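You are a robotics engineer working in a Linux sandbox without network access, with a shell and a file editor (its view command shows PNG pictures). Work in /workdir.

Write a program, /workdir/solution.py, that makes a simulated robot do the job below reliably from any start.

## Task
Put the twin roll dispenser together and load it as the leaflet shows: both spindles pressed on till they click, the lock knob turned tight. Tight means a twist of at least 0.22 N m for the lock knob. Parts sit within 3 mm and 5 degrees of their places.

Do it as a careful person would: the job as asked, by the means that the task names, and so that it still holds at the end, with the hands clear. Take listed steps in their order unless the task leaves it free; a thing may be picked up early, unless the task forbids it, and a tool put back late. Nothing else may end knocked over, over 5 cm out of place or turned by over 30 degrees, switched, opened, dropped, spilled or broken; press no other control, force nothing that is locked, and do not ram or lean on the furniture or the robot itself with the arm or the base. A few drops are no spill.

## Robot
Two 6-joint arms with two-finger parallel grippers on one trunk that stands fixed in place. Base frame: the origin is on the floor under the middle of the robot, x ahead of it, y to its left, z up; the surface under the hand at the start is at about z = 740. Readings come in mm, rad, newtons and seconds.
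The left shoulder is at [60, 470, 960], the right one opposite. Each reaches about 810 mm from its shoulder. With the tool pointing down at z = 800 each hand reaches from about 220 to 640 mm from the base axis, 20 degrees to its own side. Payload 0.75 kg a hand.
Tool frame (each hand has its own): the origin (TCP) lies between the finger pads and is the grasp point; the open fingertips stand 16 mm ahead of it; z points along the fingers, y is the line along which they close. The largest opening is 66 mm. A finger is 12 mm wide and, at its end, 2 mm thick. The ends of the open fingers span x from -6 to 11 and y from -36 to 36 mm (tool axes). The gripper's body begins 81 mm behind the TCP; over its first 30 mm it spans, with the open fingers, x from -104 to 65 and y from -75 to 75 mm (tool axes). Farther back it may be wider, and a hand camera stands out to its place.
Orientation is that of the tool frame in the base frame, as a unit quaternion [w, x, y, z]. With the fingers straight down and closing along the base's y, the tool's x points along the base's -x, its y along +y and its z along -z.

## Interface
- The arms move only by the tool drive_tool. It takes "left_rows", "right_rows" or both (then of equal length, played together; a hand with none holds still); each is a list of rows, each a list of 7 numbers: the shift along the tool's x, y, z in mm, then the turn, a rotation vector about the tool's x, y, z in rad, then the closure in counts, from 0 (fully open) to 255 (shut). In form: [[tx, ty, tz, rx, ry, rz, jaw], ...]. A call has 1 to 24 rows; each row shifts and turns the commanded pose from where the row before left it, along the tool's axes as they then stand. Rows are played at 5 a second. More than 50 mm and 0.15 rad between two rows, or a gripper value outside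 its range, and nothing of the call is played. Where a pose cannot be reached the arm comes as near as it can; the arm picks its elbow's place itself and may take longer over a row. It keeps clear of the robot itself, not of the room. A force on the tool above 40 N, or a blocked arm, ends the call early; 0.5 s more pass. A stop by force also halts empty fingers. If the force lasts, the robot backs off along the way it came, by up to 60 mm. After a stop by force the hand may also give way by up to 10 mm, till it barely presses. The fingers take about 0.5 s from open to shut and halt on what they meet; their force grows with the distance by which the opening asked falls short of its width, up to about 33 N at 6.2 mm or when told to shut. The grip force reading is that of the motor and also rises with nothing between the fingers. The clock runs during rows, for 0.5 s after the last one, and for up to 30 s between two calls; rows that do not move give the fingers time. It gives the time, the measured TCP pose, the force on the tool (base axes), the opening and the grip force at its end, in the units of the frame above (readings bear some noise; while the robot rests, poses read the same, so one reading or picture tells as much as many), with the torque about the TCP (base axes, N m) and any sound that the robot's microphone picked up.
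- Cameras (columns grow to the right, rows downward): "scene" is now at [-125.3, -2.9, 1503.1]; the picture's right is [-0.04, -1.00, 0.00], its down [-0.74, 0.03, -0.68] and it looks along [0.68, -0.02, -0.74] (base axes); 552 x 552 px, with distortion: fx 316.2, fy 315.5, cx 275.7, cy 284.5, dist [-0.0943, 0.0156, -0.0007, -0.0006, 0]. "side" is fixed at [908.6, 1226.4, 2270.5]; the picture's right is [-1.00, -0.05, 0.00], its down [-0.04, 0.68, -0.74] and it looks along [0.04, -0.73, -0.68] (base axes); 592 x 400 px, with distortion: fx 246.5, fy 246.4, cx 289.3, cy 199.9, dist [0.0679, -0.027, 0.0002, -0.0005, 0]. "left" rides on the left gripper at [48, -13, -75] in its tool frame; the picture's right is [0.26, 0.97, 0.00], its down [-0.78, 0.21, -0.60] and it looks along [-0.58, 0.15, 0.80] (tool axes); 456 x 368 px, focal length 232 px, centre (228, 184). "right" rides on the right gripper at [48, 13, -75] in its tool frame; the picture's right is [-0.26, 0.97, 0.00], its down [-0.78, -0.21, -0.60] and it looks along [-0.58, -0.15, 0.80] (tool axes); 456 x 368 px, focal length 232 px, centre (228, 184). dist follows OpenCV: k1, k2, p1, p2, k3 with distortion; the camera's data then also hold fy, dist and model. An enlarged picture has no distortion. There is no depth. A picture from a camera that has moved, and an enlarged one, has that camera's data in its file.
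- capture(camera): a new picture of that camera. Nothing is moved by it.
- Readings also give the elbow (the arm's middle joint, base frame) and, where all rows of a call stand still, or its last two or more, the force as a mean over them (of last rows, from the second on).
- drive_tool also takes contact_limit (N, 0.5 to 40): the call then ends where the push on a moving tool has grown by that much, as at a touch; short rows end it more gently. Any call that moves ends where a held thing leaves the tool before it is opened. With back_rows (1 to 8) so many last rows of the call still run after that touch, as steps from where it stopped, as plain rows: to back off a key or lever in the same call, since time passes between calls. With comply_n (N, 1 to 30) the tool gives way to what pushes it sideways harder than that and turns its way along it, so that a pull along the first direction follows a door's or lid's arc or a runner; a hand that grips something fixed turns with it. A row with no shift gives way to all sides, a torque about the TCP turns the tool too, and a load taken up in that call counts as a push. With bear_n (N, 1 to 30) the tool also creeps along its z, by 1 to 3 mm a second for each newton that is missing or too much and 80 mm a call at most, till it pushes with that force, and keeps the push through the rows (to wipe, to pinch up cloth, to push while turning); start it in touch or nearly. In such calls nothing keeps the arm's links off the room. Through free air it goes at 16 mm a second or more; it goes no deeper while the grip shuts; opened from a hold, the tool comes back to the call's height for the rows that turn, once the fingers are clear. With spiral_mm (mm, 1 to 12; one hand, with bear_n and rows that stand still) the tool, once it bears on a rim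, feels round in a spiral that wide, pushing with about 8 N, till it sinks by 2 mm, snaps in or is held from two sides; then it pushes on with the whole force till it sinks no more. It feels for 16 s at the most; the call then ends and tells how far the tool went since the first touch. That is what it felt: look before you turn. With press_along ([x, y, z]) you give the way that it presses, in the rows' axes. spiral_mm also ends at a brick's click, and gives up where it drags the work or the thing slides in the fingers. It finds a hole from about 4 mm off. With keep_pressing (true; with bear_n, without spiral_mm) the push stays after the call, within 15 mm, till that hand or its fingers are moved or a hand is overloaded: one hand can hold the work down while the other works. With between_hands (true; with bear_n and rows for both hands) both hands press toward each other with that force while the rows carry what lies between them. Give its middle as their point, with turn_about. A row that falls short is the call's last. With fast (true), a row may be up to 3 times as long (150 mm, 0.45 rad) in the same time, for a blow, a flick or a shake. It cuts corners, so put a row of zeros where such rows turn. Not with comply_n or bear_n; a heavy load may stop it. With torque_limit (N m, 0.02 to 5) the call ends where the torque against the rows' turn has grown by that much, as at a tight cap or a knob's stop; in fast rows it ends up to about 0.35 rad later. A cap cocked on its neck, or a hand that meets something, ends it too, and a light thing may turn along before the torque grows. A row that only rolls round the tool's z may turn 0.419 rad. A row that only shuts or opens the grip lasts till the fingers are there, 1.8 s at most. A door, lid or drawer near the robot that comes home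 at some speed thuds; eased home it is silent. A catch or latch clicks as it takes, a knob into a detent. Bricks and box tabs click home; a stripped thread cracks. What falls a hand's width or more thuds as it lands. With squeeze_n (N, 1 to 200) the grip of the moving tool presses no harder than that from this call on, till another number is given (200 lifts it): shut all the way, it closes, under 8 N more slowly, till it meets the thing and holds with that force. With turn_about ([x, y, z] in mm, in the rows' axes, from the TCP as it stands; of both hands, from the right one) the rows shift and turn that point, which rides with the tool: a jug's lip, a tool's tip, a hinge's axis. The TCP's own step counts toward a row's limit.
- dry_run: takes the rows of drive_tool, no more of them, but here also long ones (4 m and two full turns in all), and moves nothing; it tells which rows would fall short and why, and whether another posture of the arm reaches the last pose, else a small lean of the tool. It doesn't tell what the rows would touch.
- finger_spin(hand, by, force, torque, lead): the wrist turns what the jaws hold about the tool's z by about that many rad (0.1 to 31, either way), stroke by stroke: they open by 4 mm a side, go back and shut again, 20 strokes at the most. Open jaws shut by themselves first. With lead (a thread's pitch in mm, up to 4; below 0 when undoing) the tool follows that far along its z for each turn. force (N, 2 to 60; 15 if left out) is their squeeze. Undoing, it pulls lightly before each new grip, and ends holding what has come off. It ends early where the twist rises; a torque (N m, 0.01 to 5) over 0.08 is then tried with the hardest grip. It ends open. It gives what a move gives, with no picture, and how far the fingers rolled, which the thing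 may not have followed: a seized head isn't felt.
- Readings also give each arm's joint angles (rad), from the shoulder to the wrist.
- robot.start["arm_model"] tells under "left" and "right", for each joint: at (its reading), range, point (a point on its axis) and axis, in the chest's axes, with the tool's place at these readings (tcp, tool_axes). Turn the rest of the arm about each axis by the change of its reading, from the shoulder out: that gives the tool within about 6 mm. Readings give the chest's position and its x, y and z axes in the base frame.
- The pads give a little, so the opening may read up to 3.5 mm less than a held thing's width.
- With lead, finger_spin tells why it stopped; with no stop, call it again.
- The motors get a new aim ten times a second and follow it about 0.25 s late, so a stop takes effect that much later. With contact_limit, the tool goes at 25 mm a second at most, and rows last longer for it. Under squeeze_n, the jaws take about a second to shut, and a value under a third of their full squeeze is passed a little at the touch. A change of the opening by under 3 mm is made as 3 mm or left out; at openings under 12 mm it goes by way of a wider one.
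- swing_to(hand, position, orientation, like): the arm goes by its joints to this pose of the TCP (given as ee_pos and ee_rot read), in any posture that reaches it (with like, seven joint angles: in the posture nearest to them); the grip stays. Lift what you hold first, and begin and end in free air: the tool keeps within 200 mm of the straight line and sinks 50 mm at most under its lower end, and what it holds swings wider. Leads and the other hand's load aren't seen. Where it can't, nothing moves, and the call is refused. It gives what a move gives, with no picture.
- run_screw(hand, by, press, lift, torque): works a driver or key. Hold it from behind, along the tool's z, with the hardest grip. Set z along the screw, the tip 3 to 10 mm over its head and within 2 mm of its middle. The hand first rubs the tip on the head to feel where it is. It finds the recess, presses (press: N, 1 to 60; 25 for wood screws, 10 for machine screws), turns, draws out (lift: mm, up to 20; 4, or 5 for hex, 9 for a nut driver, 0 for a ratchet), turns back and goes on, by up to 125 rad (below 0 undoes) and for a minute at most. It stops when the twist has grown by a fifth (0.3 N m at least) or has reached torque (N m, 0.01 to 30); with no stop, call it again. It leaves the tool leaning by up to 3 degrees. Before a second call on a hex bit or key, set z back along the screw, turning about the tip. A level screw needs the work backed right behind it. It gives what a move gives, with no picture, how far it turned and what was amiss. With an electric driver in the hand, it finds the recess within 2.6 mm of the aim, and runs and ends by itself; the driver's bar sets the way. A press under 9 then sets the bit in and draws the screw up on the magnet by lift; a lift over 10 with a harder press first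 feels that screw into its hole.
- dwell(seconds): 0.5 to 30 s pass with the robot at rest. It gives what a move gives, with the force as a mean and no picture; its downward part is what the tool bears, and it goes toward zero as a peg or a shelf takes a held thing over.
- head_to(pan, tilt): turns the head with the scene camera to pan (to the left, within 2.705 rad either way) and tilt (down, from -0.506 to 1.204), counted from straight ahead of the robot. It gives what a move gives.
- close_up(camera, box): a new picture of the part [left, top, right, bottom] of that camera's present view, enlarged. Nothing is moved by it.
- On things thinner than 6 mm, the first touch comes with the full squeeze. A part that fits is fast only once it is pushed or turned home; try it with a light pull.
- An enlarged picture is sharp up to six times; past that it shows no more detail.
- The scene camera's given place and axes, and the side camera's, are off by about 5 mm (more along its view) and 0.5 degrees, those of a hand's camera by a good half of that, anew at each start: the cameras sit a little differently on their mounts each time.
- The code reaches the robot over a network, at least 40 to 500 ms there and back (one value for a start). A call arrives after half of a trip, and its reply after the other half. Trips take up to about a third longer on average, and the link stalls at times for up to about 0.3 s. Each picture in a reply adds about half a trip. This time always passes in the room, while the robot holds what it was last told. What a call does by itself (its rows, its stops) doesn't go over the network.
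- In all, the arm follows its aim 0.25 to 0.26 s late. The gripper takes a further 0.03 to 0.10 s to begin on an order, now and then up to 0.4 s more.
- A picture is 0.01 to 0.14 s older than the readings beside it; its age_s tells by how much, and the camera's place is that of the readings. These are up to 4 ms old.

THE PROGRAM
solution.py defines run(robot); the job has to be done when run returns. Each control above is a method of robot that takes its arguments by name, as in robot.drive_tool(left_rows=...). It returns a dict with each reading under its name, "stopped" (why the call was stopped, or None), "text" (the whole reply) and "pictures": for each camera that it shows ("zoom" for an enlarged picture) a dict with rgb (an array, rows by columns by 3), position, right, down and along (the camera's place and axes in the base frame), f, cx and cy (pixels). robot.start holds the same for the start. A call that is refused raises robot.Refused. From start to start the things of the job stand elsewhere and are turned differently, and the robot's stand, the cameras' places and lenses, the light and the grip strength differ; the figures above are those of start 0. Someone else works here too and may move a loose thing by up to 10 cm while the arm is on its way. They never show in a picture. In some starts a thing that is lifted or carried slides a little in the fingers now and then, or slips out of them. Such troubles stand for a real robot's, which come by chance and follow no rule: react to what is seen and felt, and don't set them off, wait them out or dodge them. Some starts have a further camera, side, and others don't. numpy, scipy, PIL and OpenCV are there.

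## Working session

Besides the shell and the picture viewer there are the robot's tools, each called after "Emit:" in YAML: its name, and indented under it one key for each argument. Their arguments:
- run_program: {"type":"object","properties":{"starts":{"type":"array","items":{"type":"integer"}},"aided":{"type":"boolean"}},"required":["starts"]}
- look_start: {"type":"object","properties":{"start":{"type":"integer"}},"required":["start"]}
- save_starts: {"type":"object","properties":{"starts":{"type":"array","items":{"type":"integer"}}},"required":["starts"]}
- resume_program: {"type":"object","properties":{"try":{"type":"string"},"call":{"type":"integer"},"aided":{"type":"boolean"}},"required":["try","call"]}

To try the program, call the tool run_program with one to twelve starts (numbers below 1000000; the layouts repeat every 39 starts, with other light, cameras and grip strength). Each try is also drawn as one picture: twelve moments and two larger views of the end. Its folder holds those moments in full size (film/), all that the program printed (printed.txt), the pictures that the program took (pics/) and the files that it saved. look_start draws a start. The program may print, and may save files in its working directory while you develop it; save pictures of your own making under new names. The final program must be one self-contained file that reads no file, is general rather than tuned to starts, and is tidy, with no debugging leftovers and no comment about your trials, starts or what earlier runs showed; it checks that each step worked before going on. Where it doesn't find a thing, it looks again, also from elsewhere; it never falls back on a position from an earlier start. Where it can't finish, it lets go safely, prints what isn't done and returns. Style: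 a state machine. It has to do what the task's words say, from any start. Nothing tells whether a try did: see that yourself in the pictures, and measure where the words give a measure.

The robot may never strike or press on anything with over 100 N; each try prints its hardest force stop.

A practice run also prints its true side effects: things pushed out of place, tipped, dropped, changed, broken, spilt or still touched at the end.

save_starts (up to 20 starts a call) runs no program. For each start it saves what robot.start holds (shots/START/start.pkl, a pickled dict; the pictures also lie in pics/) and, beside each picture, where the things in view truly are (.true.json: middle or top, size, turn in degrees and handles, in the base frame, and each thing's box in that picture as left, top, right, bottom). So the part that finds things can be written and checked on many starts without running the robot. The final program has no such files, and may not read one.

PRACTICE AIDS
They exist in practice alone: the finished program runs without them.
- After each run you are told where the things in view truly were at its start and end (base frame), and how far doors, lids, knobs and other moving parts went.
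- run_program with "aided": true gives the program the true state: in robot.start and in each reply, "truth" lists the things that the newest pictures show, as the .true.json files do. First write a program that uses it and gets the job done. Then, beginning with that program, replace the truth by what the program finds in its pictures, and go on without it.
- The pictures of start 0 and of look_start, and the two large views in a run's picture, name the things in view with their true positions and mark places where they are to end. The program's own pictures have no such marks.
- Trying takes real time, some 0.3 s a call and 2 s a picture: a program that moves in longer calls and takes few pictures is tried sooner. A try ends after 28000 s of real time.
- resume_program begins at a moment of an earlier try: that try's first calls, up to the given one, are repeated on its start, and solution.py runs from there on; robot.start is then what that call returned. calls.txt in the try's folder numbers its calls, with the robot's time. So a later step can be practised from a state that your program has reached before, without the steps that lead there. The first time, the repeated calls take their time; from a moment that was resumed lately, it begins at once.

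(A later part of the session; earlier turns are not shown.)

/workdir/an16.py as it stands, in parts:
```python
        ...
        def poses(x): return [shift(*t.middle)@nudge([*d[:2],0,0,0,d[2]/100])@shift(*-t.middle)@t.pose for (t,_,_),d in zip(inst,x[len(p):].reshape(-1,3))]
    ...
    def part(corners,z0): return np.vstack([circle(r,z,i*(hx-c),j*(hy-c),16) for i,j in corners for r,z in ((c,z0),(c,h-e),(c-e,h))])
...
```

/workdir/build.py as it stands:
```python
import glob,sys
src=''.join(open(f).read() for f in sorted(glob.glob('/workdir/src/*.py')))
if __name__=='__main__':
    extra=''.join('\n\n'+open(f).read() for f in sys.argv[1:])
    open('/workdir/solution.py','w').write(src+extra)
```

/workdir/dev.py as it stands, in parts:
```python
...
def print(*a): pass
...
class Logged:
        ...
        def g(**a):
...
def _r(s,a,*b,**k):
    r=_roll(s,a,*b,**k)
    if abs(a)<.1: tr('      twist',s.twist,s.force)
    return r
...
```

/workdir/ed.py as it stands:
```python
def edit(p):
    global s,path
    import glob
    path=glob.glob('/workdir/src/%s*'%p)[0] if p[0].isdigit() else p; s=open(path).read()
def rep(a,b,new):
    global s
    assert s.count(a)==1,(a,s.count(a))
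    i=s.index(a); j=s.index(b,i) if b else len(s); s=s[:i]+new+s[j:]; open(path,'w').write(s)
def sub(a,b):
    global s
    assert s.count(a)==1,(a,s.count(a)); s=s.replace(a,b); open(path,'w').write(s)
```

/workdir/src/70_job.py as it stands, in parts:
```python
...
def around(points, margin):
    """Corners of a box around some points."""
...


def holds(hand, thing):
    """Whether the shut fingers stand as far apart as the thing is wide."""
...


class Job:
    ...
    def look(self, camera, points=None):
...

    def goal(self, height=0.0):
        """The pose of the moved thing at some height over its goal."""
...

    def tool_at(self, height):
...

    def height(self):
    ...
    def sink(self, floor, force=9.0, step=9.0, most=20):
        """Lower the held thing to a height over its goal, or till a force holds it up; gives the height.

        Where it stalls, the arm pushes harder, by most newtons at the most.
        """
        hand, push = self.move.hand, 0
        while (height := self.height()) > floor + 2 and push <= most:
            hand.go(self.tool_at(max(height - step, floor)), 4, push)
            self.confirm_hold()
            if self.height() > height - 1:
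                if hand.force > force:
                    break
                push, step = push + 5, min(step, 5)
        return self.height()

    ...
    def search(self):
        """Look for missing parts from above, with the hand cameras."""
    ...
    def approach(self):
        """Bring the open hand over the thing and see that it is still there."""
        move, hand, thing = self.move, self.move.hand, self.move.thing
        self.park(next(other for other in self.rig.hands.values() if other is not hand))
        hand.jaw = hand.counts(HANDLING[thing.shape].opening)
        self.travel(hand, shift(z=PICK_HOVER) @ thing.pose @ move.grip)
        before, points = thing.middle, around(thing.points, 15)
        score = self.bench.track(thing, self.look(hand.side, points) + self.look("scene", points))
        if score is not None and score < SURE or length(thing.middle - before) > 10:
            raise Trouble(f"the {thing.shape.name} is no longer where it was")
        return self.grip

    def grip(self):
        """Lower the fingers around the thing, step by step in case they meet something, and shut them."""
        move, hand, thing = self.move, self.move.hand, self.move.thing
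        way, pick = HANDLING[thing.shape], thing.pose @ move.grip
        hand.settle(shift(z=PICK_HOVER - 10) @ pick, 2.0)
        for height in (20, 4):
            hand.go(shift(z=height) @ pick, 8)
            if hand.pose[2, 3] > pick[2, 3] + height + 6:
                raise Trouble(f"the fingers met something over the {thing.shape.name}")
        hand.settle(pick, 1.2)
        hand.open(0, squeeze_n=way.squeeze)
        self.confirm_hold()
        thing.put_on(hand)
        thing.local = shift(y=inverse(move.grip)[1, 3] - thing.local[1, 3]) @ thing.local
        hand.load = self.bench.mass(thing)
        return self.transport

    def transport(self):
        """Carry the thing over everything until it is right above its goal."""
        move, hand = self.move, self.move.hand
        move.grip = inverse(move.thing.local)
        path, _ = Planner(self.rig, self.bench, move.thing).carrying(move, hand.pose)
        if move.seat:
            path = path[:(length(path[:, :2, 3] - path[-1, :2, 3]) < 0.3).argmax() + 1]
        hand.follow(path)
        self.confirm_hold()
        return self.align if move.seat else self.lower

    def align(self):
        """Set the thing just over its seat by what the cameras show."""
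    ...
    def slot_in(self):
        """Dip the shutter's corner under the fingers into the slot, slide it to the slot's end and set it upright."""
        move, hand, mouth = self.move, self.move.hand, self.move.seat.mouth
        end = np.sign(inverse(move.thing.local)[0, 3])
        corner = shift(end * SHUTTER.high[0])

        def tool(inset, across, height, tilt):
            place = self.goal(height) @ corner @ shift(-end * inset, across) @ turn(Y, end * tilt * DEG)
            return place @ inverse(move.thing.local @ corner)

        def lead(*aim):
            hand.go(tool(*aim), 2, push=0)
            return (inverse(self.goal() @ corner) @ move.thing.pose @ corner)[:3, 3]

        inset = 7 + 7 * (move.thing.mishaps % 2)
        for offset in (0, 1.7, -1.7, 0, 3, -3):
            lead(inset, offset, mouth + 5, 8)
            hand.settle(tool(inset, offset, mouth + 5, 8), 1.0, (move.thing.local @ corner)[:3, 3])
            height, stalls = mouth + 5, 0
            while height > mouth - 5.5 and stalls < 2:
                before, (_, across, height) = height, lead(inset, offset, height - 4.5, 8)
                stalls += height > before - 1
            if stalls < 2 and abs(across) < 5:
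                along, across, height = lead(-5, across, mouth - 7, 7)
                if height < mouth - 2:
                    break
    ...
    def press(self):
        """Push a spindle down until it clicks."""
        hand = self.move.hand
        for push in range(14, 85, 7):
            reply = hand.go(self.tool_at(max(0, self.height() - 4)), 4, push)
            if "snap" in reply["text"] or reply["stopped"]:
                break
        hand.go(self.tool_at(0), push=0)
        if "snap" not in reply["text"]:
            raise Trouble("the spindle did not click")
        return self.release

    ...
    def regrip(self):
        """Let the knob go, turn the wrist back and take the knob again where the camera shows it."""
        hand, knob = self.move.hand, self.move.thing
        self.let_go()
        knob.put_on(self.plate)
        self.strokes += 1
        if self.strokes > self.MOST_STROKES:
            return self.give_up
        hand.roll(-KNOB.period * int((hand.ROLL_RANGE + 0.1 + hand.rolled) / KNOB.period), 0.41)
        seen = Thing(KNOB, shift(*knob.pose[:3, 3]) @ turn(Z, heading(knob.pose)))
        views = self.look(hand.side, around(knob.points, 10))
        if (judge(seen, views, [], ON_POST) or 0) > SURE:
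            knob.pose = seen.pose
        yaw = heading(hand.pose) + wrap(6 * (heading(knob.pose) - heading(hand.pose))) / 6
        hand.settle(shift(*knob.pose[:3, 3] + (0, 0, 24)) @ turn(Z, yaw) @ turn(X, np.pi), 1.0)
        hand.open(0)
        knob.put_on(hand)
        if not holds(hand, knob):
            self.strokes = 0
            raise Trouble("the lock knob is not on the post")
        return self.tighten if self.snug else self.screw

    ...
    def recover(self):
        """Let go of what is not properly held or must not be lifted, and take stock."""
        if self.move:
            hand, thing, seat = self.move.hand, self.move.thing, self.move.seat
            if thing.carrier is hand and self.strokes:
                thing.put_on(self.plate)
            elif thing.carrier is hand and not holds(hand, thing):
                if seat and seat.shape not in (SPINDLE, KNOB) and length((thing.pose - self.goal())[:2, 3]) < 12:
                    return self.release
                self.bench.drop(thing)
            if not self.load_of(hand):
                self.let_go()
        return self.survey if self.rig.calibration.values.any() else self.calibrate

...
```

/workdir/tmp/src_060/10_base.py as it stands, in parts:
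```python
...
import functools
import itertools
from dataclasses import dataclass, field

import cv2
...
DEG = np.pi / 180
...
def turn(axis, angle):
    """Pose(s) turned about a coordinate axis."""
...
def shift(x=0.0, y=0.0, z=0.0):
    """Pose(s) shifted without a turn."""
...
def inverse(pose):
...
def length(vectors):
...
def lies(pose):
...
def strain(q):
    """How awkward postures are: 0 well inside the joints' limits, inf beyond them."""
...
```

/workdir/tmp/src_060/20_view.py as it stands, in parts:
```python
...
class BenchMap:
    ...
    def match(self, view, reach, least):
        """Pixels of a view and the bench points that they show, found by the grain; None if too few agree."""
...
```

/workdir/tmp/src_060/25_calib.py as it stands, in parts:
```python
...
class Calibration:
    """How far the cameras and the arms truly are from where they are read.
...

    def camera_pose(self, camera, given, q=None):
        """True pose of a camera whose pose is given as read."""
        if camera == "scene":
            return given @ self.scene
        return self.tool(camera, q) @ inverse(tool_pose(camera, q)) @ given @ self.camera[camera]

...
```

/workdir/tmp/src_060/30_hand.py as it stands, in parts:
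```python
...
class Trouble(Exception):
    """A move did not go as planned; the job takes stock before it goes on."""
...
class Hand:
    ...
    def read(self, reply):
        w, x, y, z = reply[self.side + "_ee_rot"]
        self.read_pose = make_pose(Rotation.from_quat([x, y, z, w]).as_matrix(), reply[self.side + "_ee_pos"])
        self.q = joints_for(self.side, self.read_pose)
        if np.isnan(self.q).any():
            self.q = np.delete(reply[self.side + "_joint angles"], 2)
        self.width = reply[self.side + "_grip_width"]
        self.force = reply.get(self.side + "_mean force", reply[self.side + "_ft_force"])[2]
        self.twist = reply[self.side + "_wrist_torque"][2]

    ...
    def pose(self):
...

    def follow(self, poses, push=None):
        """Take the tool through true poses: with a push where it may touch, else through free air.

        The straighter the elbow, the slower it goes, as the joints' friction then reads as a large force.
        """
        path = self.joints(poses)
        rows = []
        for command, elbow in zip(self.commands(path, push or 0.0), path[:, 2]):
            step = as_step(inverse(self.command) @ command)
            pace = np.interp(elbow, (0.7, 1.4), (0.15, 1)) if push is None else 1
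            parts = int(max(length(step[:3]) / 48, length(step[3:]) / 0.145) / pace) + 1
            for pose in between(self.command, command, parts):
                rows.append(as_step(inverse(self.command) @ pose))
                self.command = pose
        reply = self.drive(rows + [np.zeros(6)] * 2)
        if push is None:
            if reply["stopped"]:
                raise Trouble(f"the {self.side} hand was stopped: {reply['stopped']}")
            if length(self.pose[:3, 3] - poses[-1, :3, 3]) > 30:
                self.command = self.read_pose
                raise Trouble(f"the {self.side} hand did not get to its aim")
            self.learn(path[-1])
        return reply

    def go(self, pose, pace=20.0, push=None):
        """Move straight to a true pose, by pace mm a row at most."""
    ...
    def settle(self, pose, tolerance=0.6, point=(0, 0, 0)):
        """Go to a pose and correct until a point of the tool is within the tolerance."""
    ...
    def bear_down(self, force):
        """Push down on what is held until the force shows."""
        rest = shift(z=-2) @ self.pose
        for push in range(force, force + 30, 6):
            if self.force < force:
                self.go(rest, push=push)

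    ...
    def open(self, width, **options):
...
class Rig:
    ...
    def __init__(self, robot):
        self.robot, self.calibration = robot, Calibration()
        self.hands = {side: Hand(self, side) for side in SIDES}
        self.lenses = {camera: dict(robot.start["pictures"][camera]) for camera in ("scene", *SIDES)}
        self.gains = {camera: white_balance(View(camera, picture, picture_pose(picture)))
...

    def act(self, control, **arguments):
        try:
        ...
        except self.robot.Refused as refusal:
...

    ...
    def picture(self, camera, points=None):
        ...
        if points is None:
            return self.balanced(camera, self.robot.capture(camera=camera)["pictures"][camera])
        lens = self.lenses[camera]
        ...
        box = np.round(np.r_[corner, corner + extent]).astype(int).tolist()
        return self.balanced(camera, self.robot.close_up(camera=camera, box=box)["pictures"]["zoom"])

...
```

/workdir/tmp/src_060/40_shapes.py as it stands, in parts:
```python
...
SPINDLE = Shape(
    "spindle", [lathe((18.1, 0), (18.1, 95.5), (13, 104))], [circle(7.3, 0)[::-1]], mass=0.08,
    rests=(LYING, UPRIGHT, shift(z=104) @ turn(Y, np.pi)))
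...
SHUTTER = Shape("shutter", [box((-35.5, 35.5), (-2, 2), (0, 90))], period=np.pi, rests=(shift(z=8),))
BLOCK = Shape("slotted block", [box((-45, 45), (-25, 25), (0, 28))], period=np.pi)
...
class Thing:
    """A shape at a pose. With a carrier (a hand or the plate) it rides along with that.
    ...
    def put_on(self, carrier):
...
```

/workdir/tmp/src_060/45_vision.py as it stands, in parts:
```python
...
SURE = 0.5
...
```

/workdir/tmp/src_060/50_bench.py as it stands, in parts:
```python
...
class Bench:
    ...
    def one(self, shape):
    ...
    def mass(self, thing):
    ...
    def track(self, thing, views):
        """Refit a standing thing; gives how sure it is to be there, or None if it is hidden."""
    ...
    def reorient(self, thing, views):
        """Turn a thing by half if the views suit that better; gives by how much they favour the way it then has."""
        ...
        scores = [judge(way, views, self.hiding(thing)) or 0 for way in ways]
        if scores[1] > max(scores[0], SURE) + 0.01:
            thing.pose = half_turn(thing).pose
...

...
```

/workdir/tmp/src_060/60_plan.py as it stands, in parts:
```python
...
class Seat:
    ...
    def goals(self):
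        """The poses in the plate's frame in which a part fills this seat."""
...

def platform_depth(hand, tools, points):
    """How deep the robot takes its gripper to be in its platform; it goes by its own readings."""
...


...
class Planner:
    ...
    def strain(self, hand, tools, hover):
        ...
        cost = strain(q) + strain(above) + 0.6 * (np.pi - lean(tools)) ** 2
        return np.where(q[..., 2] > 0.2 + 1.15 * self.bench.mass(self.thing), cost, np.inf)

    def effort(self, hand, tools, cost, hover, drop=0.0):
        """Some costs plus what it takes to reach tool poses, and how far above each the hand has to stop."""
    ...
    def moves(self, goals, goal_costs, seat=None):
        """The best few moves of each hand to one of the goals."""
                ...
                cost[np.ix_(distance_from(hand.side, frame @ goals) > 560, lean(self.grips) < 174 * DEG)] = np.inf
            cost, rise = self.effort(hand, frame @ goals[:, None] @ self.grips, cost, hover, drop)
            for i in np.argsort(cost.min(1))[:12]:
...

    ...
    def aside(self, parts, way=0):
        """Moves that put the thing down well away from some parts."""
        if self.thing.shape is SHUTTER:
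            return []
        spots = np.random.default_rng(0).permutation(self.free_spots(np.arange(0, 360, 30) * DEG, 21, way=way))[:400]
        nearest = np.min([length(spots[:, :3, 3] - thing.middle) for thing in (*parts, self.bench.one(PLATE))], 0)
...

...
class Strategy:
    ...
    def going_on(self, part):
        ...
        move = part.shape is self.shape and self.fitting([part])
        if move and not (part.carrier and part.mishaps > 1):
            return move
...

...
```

```bash
cd /workdir && for f in runs/0[3-6]*_start*/trace.txt; do python3 - $f <<'E'
import sys,re
L=open(sys.argv[1]).read().split('\n'); ap=st=''
for i,l in enumerate(L):
    m=re.match(r'(\d+) \d+s (\w+)(.*)',l)
    if m:
        st=m[2]
        if st=='approach': ap=re.sub(r'\s+',' ',m[3])
    if l.startswith('   !') and 'held thing left' in l or 'is not in the hand' in l:
        n=re.search(r'\d+',l); z=''
        if n:
            C=open(sys.argv[1].replace('trace.txt','calls.log')).read(); g=re.search(r'^%s \S+ drive_tool.*?p(\[.*?\])'%n[0],C,re.M); z=g and g[1]
        print(sys.argv[1][5:-10],st,ap[:70],z,re.findall(r'row \d+|heard: [a-z, ]*',l)[:2])
E
done 2>/dev/null; ls -d runs/05[3-9]_start* runs/06*_start* | wc -l
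```

```text
054_start0 transport  spindle left spot [344.97 611. ] cost 7.2 pitch 28->28 rise 0 [612.7, 91.9, 864.0] ['row 8', 'row 8']
054_start0 survey  roll left seat cost 0.6 pitch 0->0 rise 16 [555.9, 437.8, 866.1] ['row 24', 'row 24']
054_start2 transport  cover right seat cost 0.4 pitch 20->20 rise 0 [619.7, -429.7, 910.9] ['row 6', 'row 6']
054_start2 transport  cover right seat cost 0.4 pitch 20->20 rise 0 [602.2, -328.6, 938.4] ['row 11', 'row 11']
054_start6 transport  roll left seat cost 0.6 pitch 0->0 rise 16 [604.2, 329.0, 880.5] ['row 8', 'row 8']
054_start7 survey  roll left seat cost 0.6 pitch 0->0 rise 16 [533.8, 453.1, 868.7] ['row 24', 'row 24']
055_start14 transport  back plate right spot [390. 150.] cost 17.1 pitch 40->40 rise 0 [561.4, -166.6, 912.8] ['row 7', 'row 7']
057_start41 transport  back plate right spot [405. 120.] cost 15.0 pitch 40->40 rise 0 [566.5, -95.4, 985.8] ['row 10', 'row 10']
057_start54 transport  spindle left seat cost 1.1 pitch 45->45 rise 0 [447.9, 127.6, 865.5] ['row 5', 'row 5']
058_start48 transport  shutter right seat cost 0.0 pitch 0->0 rise 0 [482.2, -502.4, 879.5] ['row 7', 'row 7']
059_start134 transport  spindle left spot [359.97 289. ] cost 4.8 pitch 5->5 rise 0 [301.6, 348.0, 796.5] ['row 7', 'row 7']
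059_start137 transport  spindle left seat cost 1.1 pitch 45->45 rise 0 [482.3, 437.1, 825.2] ['row 13', 'row 13']
060_start145 align  spindle left seat cost 1.8 pitch 56->35 rise 0 [425.3, 65.0, 862.6] ['row 5', 'heard: snap ']
73
```

```bash
cd /workdir && cat > e.py <<'E'
from ed import *
edit('30')
sub('''        self.robot, self.calibration = robot, Calibration()
''','''        self.robot, self.calibration, self.clicked = robot, Calibration(), False
''')
rep('''    def act(self, control, **arguments):''','''    def camera_pose(self''','''    def call(self, control, **arguments):
        try:
            reply = getattr(self.robot, control)(**arguments)
        except self.robot.Refused as refusal:
            raise Trouble(f"{control} was refused: {refusal}") from None
        self.clicked |= bool(re.search(r"heard: .*snap", reply["text"]))
        return reply

    def act(self, control, **arguments):
        reply = self.call(control, **arguments)
        for hand in self.hands.values():
            hand.read(reply)
        return reply

''')
sub('''self.robot.capture(camera=camera)''','''self.call("capture", camera=camera)''')
sub('''self.robot.close_up(camera=camera, box=box)''','''self.call("close_up", camera=camera, box=box)''')
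sub('''    def follow(self, poses, push=None):
        """Take the tool through true poses: with a push where it may touch, else through free air.

        The straighter the elbow, the slower it goes, as the joints' friction then reads as a large force.
        """''','''    def follow(self, poses, push=None, restarts=3):
        """Take the tool through true poses: with a push where it may touch, else through free air.

        With a straight elbow the joints' friction reads as a large force. So there it goes slowly,
        and where that stops it all the same and no force is left at rest, it starts again.
        """''')
sub('''        if push is None:
            if reply["stopped"]:
''','''        if push is None:
            if "passed its limit" in str(reply["stopped"]) and self.q[2] < 1.1 and self.strained < 18 and restarts:
                reached = length(poses[:, :3, 3] - self.pose[:3, 3]).argmin()
                return self.follow(poses[min(reached + 1, len(poses) - 1):], None, restarts - 1)
            if reply["stopped"]:
''')
sub('''        self.force = reply.get(self.side + "_mean force", reply[self.side + "_ft_force"])[2]
''','''        self.forces = np.array(reply.get(self.side + "_mean force", reply[self.side + "_ft_force"]))
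''')
sub('self.strained < 18','length(self.forces) < 18')
sub('if self.force < force:','if self.forces[2] < force:')
edit('60')
sub('''def platform_depth(''','''def slanted(grips, inset=7.0, across=0.0, tilt=8.0):
    """Grips on the shutter once it is slanted about its lower corner under the fingers and set off from the slot's end."""
    end = np.sign(grips[..., 0, 3])
    corner = shift(end * SHUTTER.high[0])
    return corner @ shift(-end * inset, across) @ turn(Y, end * tilt * DEG) @ inverse(corner) @ grips


def platform_depth(''')
sub('''        return np.where(q[..., 2] > 0.2 + 1.15 * self.bench.mass(self.thing), cost, np.inf)''',
'''        bend = q[..., 2] - 0.2 - 1.15 * self.bench.mass(self.thing)
        return np.where(bend > 0, cost + 40 * np.maximum(0.25 - bend, 0) ** 2, np.inf)''')
sub('''            cost, rise = self.effort(hand, frame''','''            if self.thing.shape is SHUTTER and seat:
                cost += self.strain(hand, frame @ goals[:, None] @ slanted(self.grips), hover)
            cost, rise = self.effort(hand, frame''')
sub('''        """Moves that put the thing down well away from some parts."""
        if self.thing.shape is SHUTTER:
            return []
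''','''        """Moves that put the thing down well away from some parts; a held shutter goes back into its block."""
        if self.thing.shape is SHUTTER:
            slots = self.bench.one(BLOCK).pose @ turn(Z, np.array([0, np.pi])) @ SHUTTER.rests[0]
            return list(self.moves(slots, np.zeros(2))) if self.thing.carrier else []
''')
sub('''        if move and not (part.carrier and part.mishaps > 1):''','''        if part.shape is SHUTTER or move and not (part.carrier and part.mishaps > 1):''')
edit('50')
sub('SURE) + 0.01:','SURE) + 0.02:')
edit('70')
sub('hand.force > force','hand.forces[2] > force')
sub('''        before, points = thing.middle, around(thing.points, 15)
        score = self.bench.track(thing, self.look(hand.side, points) + self.look("scene", points))
        if score is not None and score < SURE or length(thing.middle - before) > 10:
            raise Trouble(f"the {thing.shape.name} is no longer where it was")
        return self.grip
''','''        before, points = Thing(thing.shape, thing.pose), around(thing.points, 15)
        views = self.look(hand.side, points) + self.look("scene", points)
        score = self.bench.track(thing, views)
        if lies(thing.pose):
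            self.bench.reorient(thing, views)
            if thing.pose[:3, 2] @ before.pose[:3, 2] < 0:
                return self.choose
        if score is not None and score < SURE or length(thing.middle - before.middle) > 10:
            raise Trouble(f"the {thing.shape.name} is no longer where it was")
        return self.grip
''')
sub('''"""Bring the open hand over the thing and see that it is still there."""''','''"""Bring the open hand over the thing and see that it is still there, the way round that it was taken to be."""''')
sub('''        hand.settle(pick, 1.2)
''','''        hand.settle(pick, 1.2)
        self.rig.clicked = False
''')
rep('''        end = np.sign(inverse(move.thing.local)[0, 3])''','''        inset = 7 + 7''','''        grip = inverse(move.thing.local)
        end = np.sign(grip[0, 3])
        corner = shift(end * SHUTTER.high[0])

        def lead(inset, across, height, tilt):
            hand.go(self.goal(height) @ slanted(grip, inset, across, tilt), 2, push=0)
            return (inverse(self.goal() @ corner) @ move.thing.pose @ corner)[:3, 3]

''')
sub('''hand.settle(tool(inset, offset, mouth + 5, 8), 1.0,''','''hand.settle(self.goal(mouth + 5) @ slanted(grip, inset, offset), 1.0,''')
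sub('''            reply = hand.go(self.tool_at(max(0, self.height() - 4)), 4, push)
            if "snap" in reply["text"] or reply["stopped"]:
                break
        hand.go(self.tool_at(0), push=0)
        if "snap" not in reply["text"]:''','''            if self.rig.clicked or hand.go(self.tool_at(max(0, self.height() - 4)), 4, push)["stopped"]:
                break
        hand.go(self.tool_at(max(0, self.height())), push=0)
        if not self.rig.clicked:''')
sub('''        if not holds(hand, knob):
            self.strokes = 0
            raise Trouble("the lock knob is not on the post")''','''        if not holds(hand, knob) or self.strokes > 6 and not self.snug and self.height() > 5:
            self.strokes = 0
            raise Trouble("the lock knob is not on the thread")''')
sub('''                thing.put_on(self.plate)
            elif thing.carrier is hand and not holds''','''                thing.put_on(self.plate)
            elif thing.carrier is hand and seat and seat.shape is SPINDLE and self.rig.clicked:
                return self.release
            elif thing.carrier is hand and not holds''')
edit('10')
sub('import itertools\n','import itertools\nimport re\n')
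E
python3 e.py; sed -n '1,108p' src/10_base.py; grep -m3 "heard" runs/060_start134/calls.log | cut -c1-250; grep -h "heard" runs/060_start134/calls.txt | head -3 | cut -c1-200
```

```text
"""Put the twin roll dispenser together and load it as its leaflet shows.

The program is a state machine (see Job). It calibrates the cameras and the
arms on the grain of the bench, finds the parts, carries the back plate to a
spot within good reach and then fits the spindles, brake rings, rolls, shutter,
cover and lock knob. Every step is checked before the next one begins.

Lengths are in mm and angles in rad. A pose is a 4 x 4 matrix in the base frame.
"""
import contextlib
import functools
import itertools
import re
from dataclasses import dataclass, field

import cv2
import numpy as np
from scipy.ndimage import gaussian_filter1d
from scipy.optimize import least_squares
from scipy.spatial import ConvexHull
from scipy.spatial.transform import Rotation

TABLE = 740.0
DEG = np.pi / 180
X, Y, Z = 0, 1, 2


# ----------------------------------------------------------------- geometry

def turn(axis, angle):
    """Pose(s) turned about a coordinate axis."""
    angle = np.asarray(angle, float)
    pose = np.zeros(angle.shape + (4, 4))
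    i, j = (axis + 1) % 3, (axis + 2) % 3
    pose[..., axis, axis] = pose[..., 3, 3] = 1
    pose[..., i, i] = pose[..., j, j] = np.cos(angle)
    pose[..., j, i] = np.sin(angle)
    pose[..., i, j] = -np.sin(angle)
    return pose


def shift(x=0.0, y=0.0, z=0.0):
    """Pose(s) shifted without a turn."""
    offset = np.stack(np.broadcast_arrays(x, y, z), -1)
    pose = np.broadcast_to(np.eye(4), offset.shape[:-1] + (4, 4)).copy()
    pose[..., :3, 3] = offset
    return pose


def make_pose(rotation, position):
    pose = np.eye(4)
    pose[:3, :3], pose[:3, 3] = rotation, position
    return pose


def nudge(step):
    """Pose from a shift and a rotation vector."""
    return make_pose(cv2.Rodrigues(np.asarray(step[3:], float))[0], step[:3])


def as_step(pose):
    """Shift and rotation vector of a pose."""
    return np.r_[pose[:3, 3], Rotation.from_matrix(pose[:3, :3]).as_rotvec()]


def inverse(pose):
    return np.linalg.inv(pose)


def carry(pose, points):
    """Points (n, 3) taken along by pose(s)."""
    return points @ np.swapaxes(pose[..., :3, :3], -1, -2) + pose[..., None, :3, 3]


def length(vectors):
    return np.linalg.norm(vectors, axis=-1)


def unit(vectors):
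    return vectors / np.maximum(length(vectors), 1e-9)[..., None]


def heading(pose):
    return np.arctan2(pose[..., 1, 0], pose[..., 0, 0])


def lean(pose):
    """Angle between a pose's z axis and the vertical."""
    return np.arccos(np.clip(pose[..., 2, 2], -1, 1))


def lies(pose):
    return 45 * DEG < lean(pose) < 135 * DEG


def wrap(angle):
    return (angle + np.pi) % (2 * np.pi) - np.pi


def pointing(yaw, pitch=0.0, roll=0.0):
    """Tool attitude: fingers down, leaning by pitch toward yaw, rolled about themselves."""
    return turn(Z, yaw) @ turn(Y, np.pi - np.asarray(pitch)) @ turn(Z, roll)


# --------------------------------------------------------------- kinematics

SIDES = {"left": -1.0, "right": 1.0}
UPPER_ARM = (59.55, 300.0)
167 325.9 drive_tool left {} p[362.7, 109.3, 808.0] F[-4.9, 5.2, 20.1] w33.5 g32.9  ['heard: snap']
230 443.2 drive_tool left {} p[339.9, -23.5, 820.8] F[-4.4, 10.3, 17.9] w34.1 g32.6  ['heard: snap']
780 1796.8 drive_tool right {} p[276.9, -50.2, 884.8] F[4.3, 7.9, -1.8] w11.8 g0.1  ['heard: thud, thud']
```

```bash
cd /workdir && cat > e.py <<'E'
from ed import *
edit('30')
sub('''reached = length(poses[:, :3, 3] - self.pose[:3, 3]).argmin()''','''reached = length(path - self.q).argmin()''')
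E
python3 e.py; sed -i 's/hand\.force\b/hand.forces[2]/g; s/s\.force)/s.forces[2])/' dev.py; cat sp.sh simplan.py; timeout 570 bash sp.sh 2>&1 | cut -c1-200
```

```text
export OMP_NUM_THREADS=1 OPENBLAS_NUM_THREADS=1; cd /workdir
(python3 simplan.py $(seq 0 19) > tmp/p1.txt 2>&1 &  python3 simplan.py $(seq 20 38) > tmp/p2.txt 2>&1; wait); cut -c1-230 tmp/p1.txt tmp/p2.txt
import build,sys,time,tools; exec(build.src)
exec(open('viz.py').read())
np.set_printoptions(precision=2,suppress=True,linewidth=200)
class FakeRobot:
    Refused=Exception
    def __init__(s,k): s.start=tools.load(k)
def setup(k):
    J=Job(FakeRobot(k)); tr=tools.truth(k); B=J.bench; B.things=from_truth(tr)
    import an24; b=an24.Bench(); b.outline_top(an24.smap(k)); B.top=b.top
    for t in B.things: t.oriented=True
    for t in tr:
        if 'leaflet' in t['name']:
            s=t['size']; B.ground=Relief(B.ground,[(shift(*t['centre'][:2],TABLE)@turn(Z,t['yaw']*DEG),box((-s[0]/2,s[0]/2),(-s[1]/2,s[1]/2),(0,t['foot_top_z'][1]-TABLE)))],3).heights
    B.bare=B.top&(B.ground<=TABLE)
    for h in J.rig.hands.values(): h.q=PARKED.copy()
    return J
def play(k):
    J=setup(k); out=[]; t0=time.time()
    for n in range(26):
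        try:
            if not J.empty: break
            J.choose()
        except Trouble as e: out.append('FAIL '+str(e)); break
        m=J.move; t=m.thing; tool=J.goal()@m.grip
        ab={PLATE:'P',SPINDLE:'s',RING:'r',ROLL:'R',SHUTTER:'Sh',COVER:'C',KNOB:'k'}[t.shape]
        d='%s%s'%(ab,'<' if m.hand.side=='left' else '>')+('%.0f'%m.cost if m.cost>2.5 else '')
        if m.rise>18: d+='^'
        if not m.seat: d='['+d+' %d,%d'%tuple(m.goal[:2,3])+(' %d°'%(wrap(heading(m.goal)-heading(t.pose))/DEG) if t.shape is PLATE else '')+']'
        P=Planner(J.rig,J.bench,t).carrying(m,t.pose@m.grip)[0]; q=m.hand.joints(P); tl=lean(P@inverse(m.grip)).max()/DEG
        if t.shape is PLATE and J.bench.mass(t)>.5: d+='M%.2f'%J.bench.mass(t)
        if q[:,2].min()<.8: d+='e%.2f'%q[:,2].min()
        if t.shape is not SPINDLE and tl>5: d+='t%.0f'%tl
        out.append(d); t.put_on(J.plate if m.seat else None); t.pose=J.goal()
        if m.seat: m.seat.part=t
    print(k,'%.0fs'%(time.time()-t0),' '.join(out),flush=True)
if __name__=='__main__':
    for k in (map(int,sys.argv[1:]) if len(sys.argv)>1 else range(39)): play(k)
0 20s [R<3 360,600] [k<5 480,585] [P> 330,60 0°] s< s<4 r< r< R<^ R<^ Sh>3 C> k<
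1 22s [R<3 360,510] [s<4 409,675] [s<4 330,608] [k<4 525,630] [P<5 345,60 -170°] s< s< r< r< R<^ R<^e0.76 Sh> C> k<
2 17s [r<3 405,570] [s<4 480,518] [P>15 405,120 0°] s< s< r< r< R<^ R<3^e0.72 [P< 390,-30 9°]M0.71 Sh> C> k>
3 11s [r<3 375,225] [P<19 420,465 0°]e0.69 s< s< r< r< R<^ R<^ [P<10 480,-90 -160°]M0.71 Sh> C> k>e0.66
4 11s [P<19 495,405 -20°] s< [s>4 405,-112] s< r< r< R<^ [P<5 360,-75 0°]M0.59 R<^e0.72 Sh> C> k>3e0.67
5 11s [P<17 345,450 0°] s< s< r< r< R<^ [P<7 345,-75 -180°]M0.59 R<^ Sh> C> k>
6 19s [r<3 540,540] [P>16 390,60 0°] [s>5 450,-578] s> [s>8 345,-518] s> r< r< R<^ [R<5 555,390] R<^e0.73 [P< 390,-30 0°]M0.71 Sh> C> k>
7 21s [r<3 570,450] [s<4 424,600] [P>13 345,90 0°] s< [s<4 465,472] s< r< r< R<^ [P<6 390,-45 -99°]M0.59 [R<11 345,360]e0.63 R<^e0.76 Sh>e0.62 C> k>
8 33s [R<3 480,435] [r>3 390,-660] [P>24 405,45 -40°] s< [C> 585,-600] [s>5 300,-578] s>e0.77 r< r> R<^ [P<3 345,-75 49°]M0.59 R<^ Sh> C> k>
9 13s [P<19 435,510 0°] s< [s>4 345,-142] s< r< r< R<^ [R<5 375,180] R<^ [P<7 450,-60 -110°]M0.71 Sh> C> k>e0.67
10 13s [P<16 465,90 -30°] s< [s<4 315,578] s< r< r< R<^ [k>3 480,-480] [P<5 390,-45 -49°]M0.59 R<^e0.70 Sh>e0.72 C> k>
11 11s [R<3 615,600] [P<19 525,345 0°]e0.79 s< s< r< r< R<^ R<^ [k<7 450,630] [P<6 420,30 90°]M0.71 Sh> C> k<e0.63
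12 8s [P<22 570,510 0°] s< s< r< r< R<^ [P<8 360,-90 -180°]M0.59 R<^e0.73 Sh> C> k>
13 16s [P<16 465,510 0°] s< s< r< r< [R<5 420,300] R<^ [P<7 405,-30 130°]M0.59 [R<5 525,360] R<^ [P> 420,-615 29°]M0.71 Sh> C> k>
14 20s [R<3 390,465] [r<3 585,315] [P>17 390,150 90°]e0.76 s> s< r< r< R<^ [R<6 405,450] R<^ [P< 390,-30 0°]M0.71 Sh> C> k>
15 21s [s<4 465,427] [s<4 334,450] [P>15 390,45 40°] s< s< r< r< [R<6 345,345] R<^ [k>3 435,-600] [P>3 345,-75 40°]M0.59 [R<6 390,240] R<^e0.77 Sh> C> k>
16 17s [r<3 570,390] [s<4 480,487] [P>18 450,75 -49°] s< [s<4 439,359] s< r< r<4e0.75 R<^ [R<5 420,330] R<^ [P>3 435,-120 -20°]M0.71 Sh> C> k>
17 13s [r<3 480,525] [k<6 465,435] [P>3 360,45 79°] s< [s<5 379,435] s< r< r< R<^ R<^ [P< 345,45 9°]M0.71 Sh>3 C>e0.79 k<
18 13s [k<3 390,615] [s<4 274,614] [P<4 345,45 -100°] s< [s<5 269,356] s< r< r<e0.79 R<^ R<^ Sh> C> k<
19 12s [P<18 600,465 9°] s< [s>5 360,-142] s< r< r< R<^ R<3^e0.73 [P<6 405,-30 -9°]M0.71 Sh> C> k>e0.75
20 17s [s<4 439,344] [P>16 420,120 -40°] s< [s<7 510,428] s< r< r< R<^ [P<5 390,-45 -59°]M0.59 R<^e0.69 [P> 390,-75 0°]M0.71 Sh>e0.78 C> k>
21 14s [r<3 465,570] [P>19 375,30 -19°] s<4 [s>8 439,-615] s>4 r< r< R<^e0.72 [P>5 390,-45 -60°]M0.59 R<^e0.66 Sh>e0.77 C> k>
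22 17s [r<3 480,495] [r<3 555,390] [P>17 390,120 0°] s> [P<16 435,120 150°] s> r< r< R<^e0.78 [R<5 525,420] R<^e0.75 [P< 405,-75 20°]M0.71 Sh> C> k>
23 12s [P<17 405,480 0°] s< s< r< r< R<^ R<^ [P<25 390,45 119°]M0.71 [P> 435,-555 0°]M0.71 Sh> C> k>
24 20s [r<3 525,600] [r<3 525,345] [s<4 435,518] [P>14 360,90 0°] s< s< r< r< R<^ R<^ [P< 360,-30 -9°]M0.71 Sh> C> k>
25 22s [R<3 555,450] [r<3 405,345] [s<4 450,473] [P>5 330,15 -100°] s< [s<5 334,495] s< r< r> R<^ R<^e0.68 Sh> C> k>e0.80
26 17s [R<3 420,600] [P<16 495,150 59°] s< [s<5 285,487] s< r< r< R<^ R<^ [P< 390,-15 0°]M0.71 Sh> C> k>e0.72
27 13s [R<3 390,540] [P<15 450,150 0°] s< s>3 r< r< R<^ [P<9 360,-75 -170°]M0.59 R<^e0.75 Sh> C>e0.80 k>
28 17s [R<3 525,525] [P>15 405,60 59°] s< s<4e0.77 r< r< R<^e0.78 [R<5 375,360] R<^ [P>3 555,-540 -9°]M0.71 Sh> C> [k>4 495,-300] k>
29 13s [r<3 570,495] [P>15 375,60 -30°] [s<4 274,570] [P<5 330,30 -150°] s< s< r< r<e0.75 R<^ R<^ Sh> C> k>e0.63
30 19s [R<3 480,510] [s<4 364,480] [P>16 435,90 -40°] s< [s>6 330,-157] s< r< r< R<^ R<^ [P< 405,-60 20°]M0.71 Sh> C> k>
31 20s [r<3 450,480] [s<4 439,314] [s>4 435,-412] [P>10 330,30 149°] s< s> r< r<e0.75 R<^e0.75 [R<5 540,390] R<^ Sh> C> k>e0.63
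32 19s [r>3 405,-645] [k<3 420,540] [s<4 435,457] [P>10 345,60 0°] s< [s<12 315,472]e0.70 s< r< r> R<^ R<^ Sh>4e0.73 C>e0.76 k<
33 10s [P<16 465,105 40°] s< s<4 r< r< R<^ R<^ [P>7 435,-525 69°]M0.71 Sh> C> k>
34 15s [s<4 424,705] [P<15 360,75 90°] s< [s<4 315,593] s< r< r< R<^ [P<5 390,-45 -80°]M0.59 R<^e0.71 Sh>e0.70 C> k>
35 23s [r<3 570,525] [s<4 439,404] [s<4 334,494] [P>14 390,75 0°] s< s< r< r< R<^ [R<5 495,465] R<^ [P< 390,-30 0°]M0.71 Sh> C> k>
36 22s [r<3 480,465] [r<3 570,480] [R<4 375,360] [P>17 450,135 -20°] s< [s<11 581,420]e0.79 s<4 r< r< R<^ R<^ [P<5 450,-105 -59°]M0.71 Sh> C> k>
37 15s [s<4 454,525] [P>15 375,90 0°] s> [s<4 439,555] s< r< r< R<^e0.72 [k>3 390,-660] [P<5 360,-75 -9°]M0.59 R<^e0.76 Sh> C> k>
38 11s [R<3 405,615] [P<14 525,405 0°] s< s<3 r< r< R<^ R<^ [P<7 465,-75 -59°]M0.71 Sh> C> k>e0.67
```

```bash
cd /workdir && python3 build.py dev.py && cp -r src tmp/src_061
```

```text
(no output)
```

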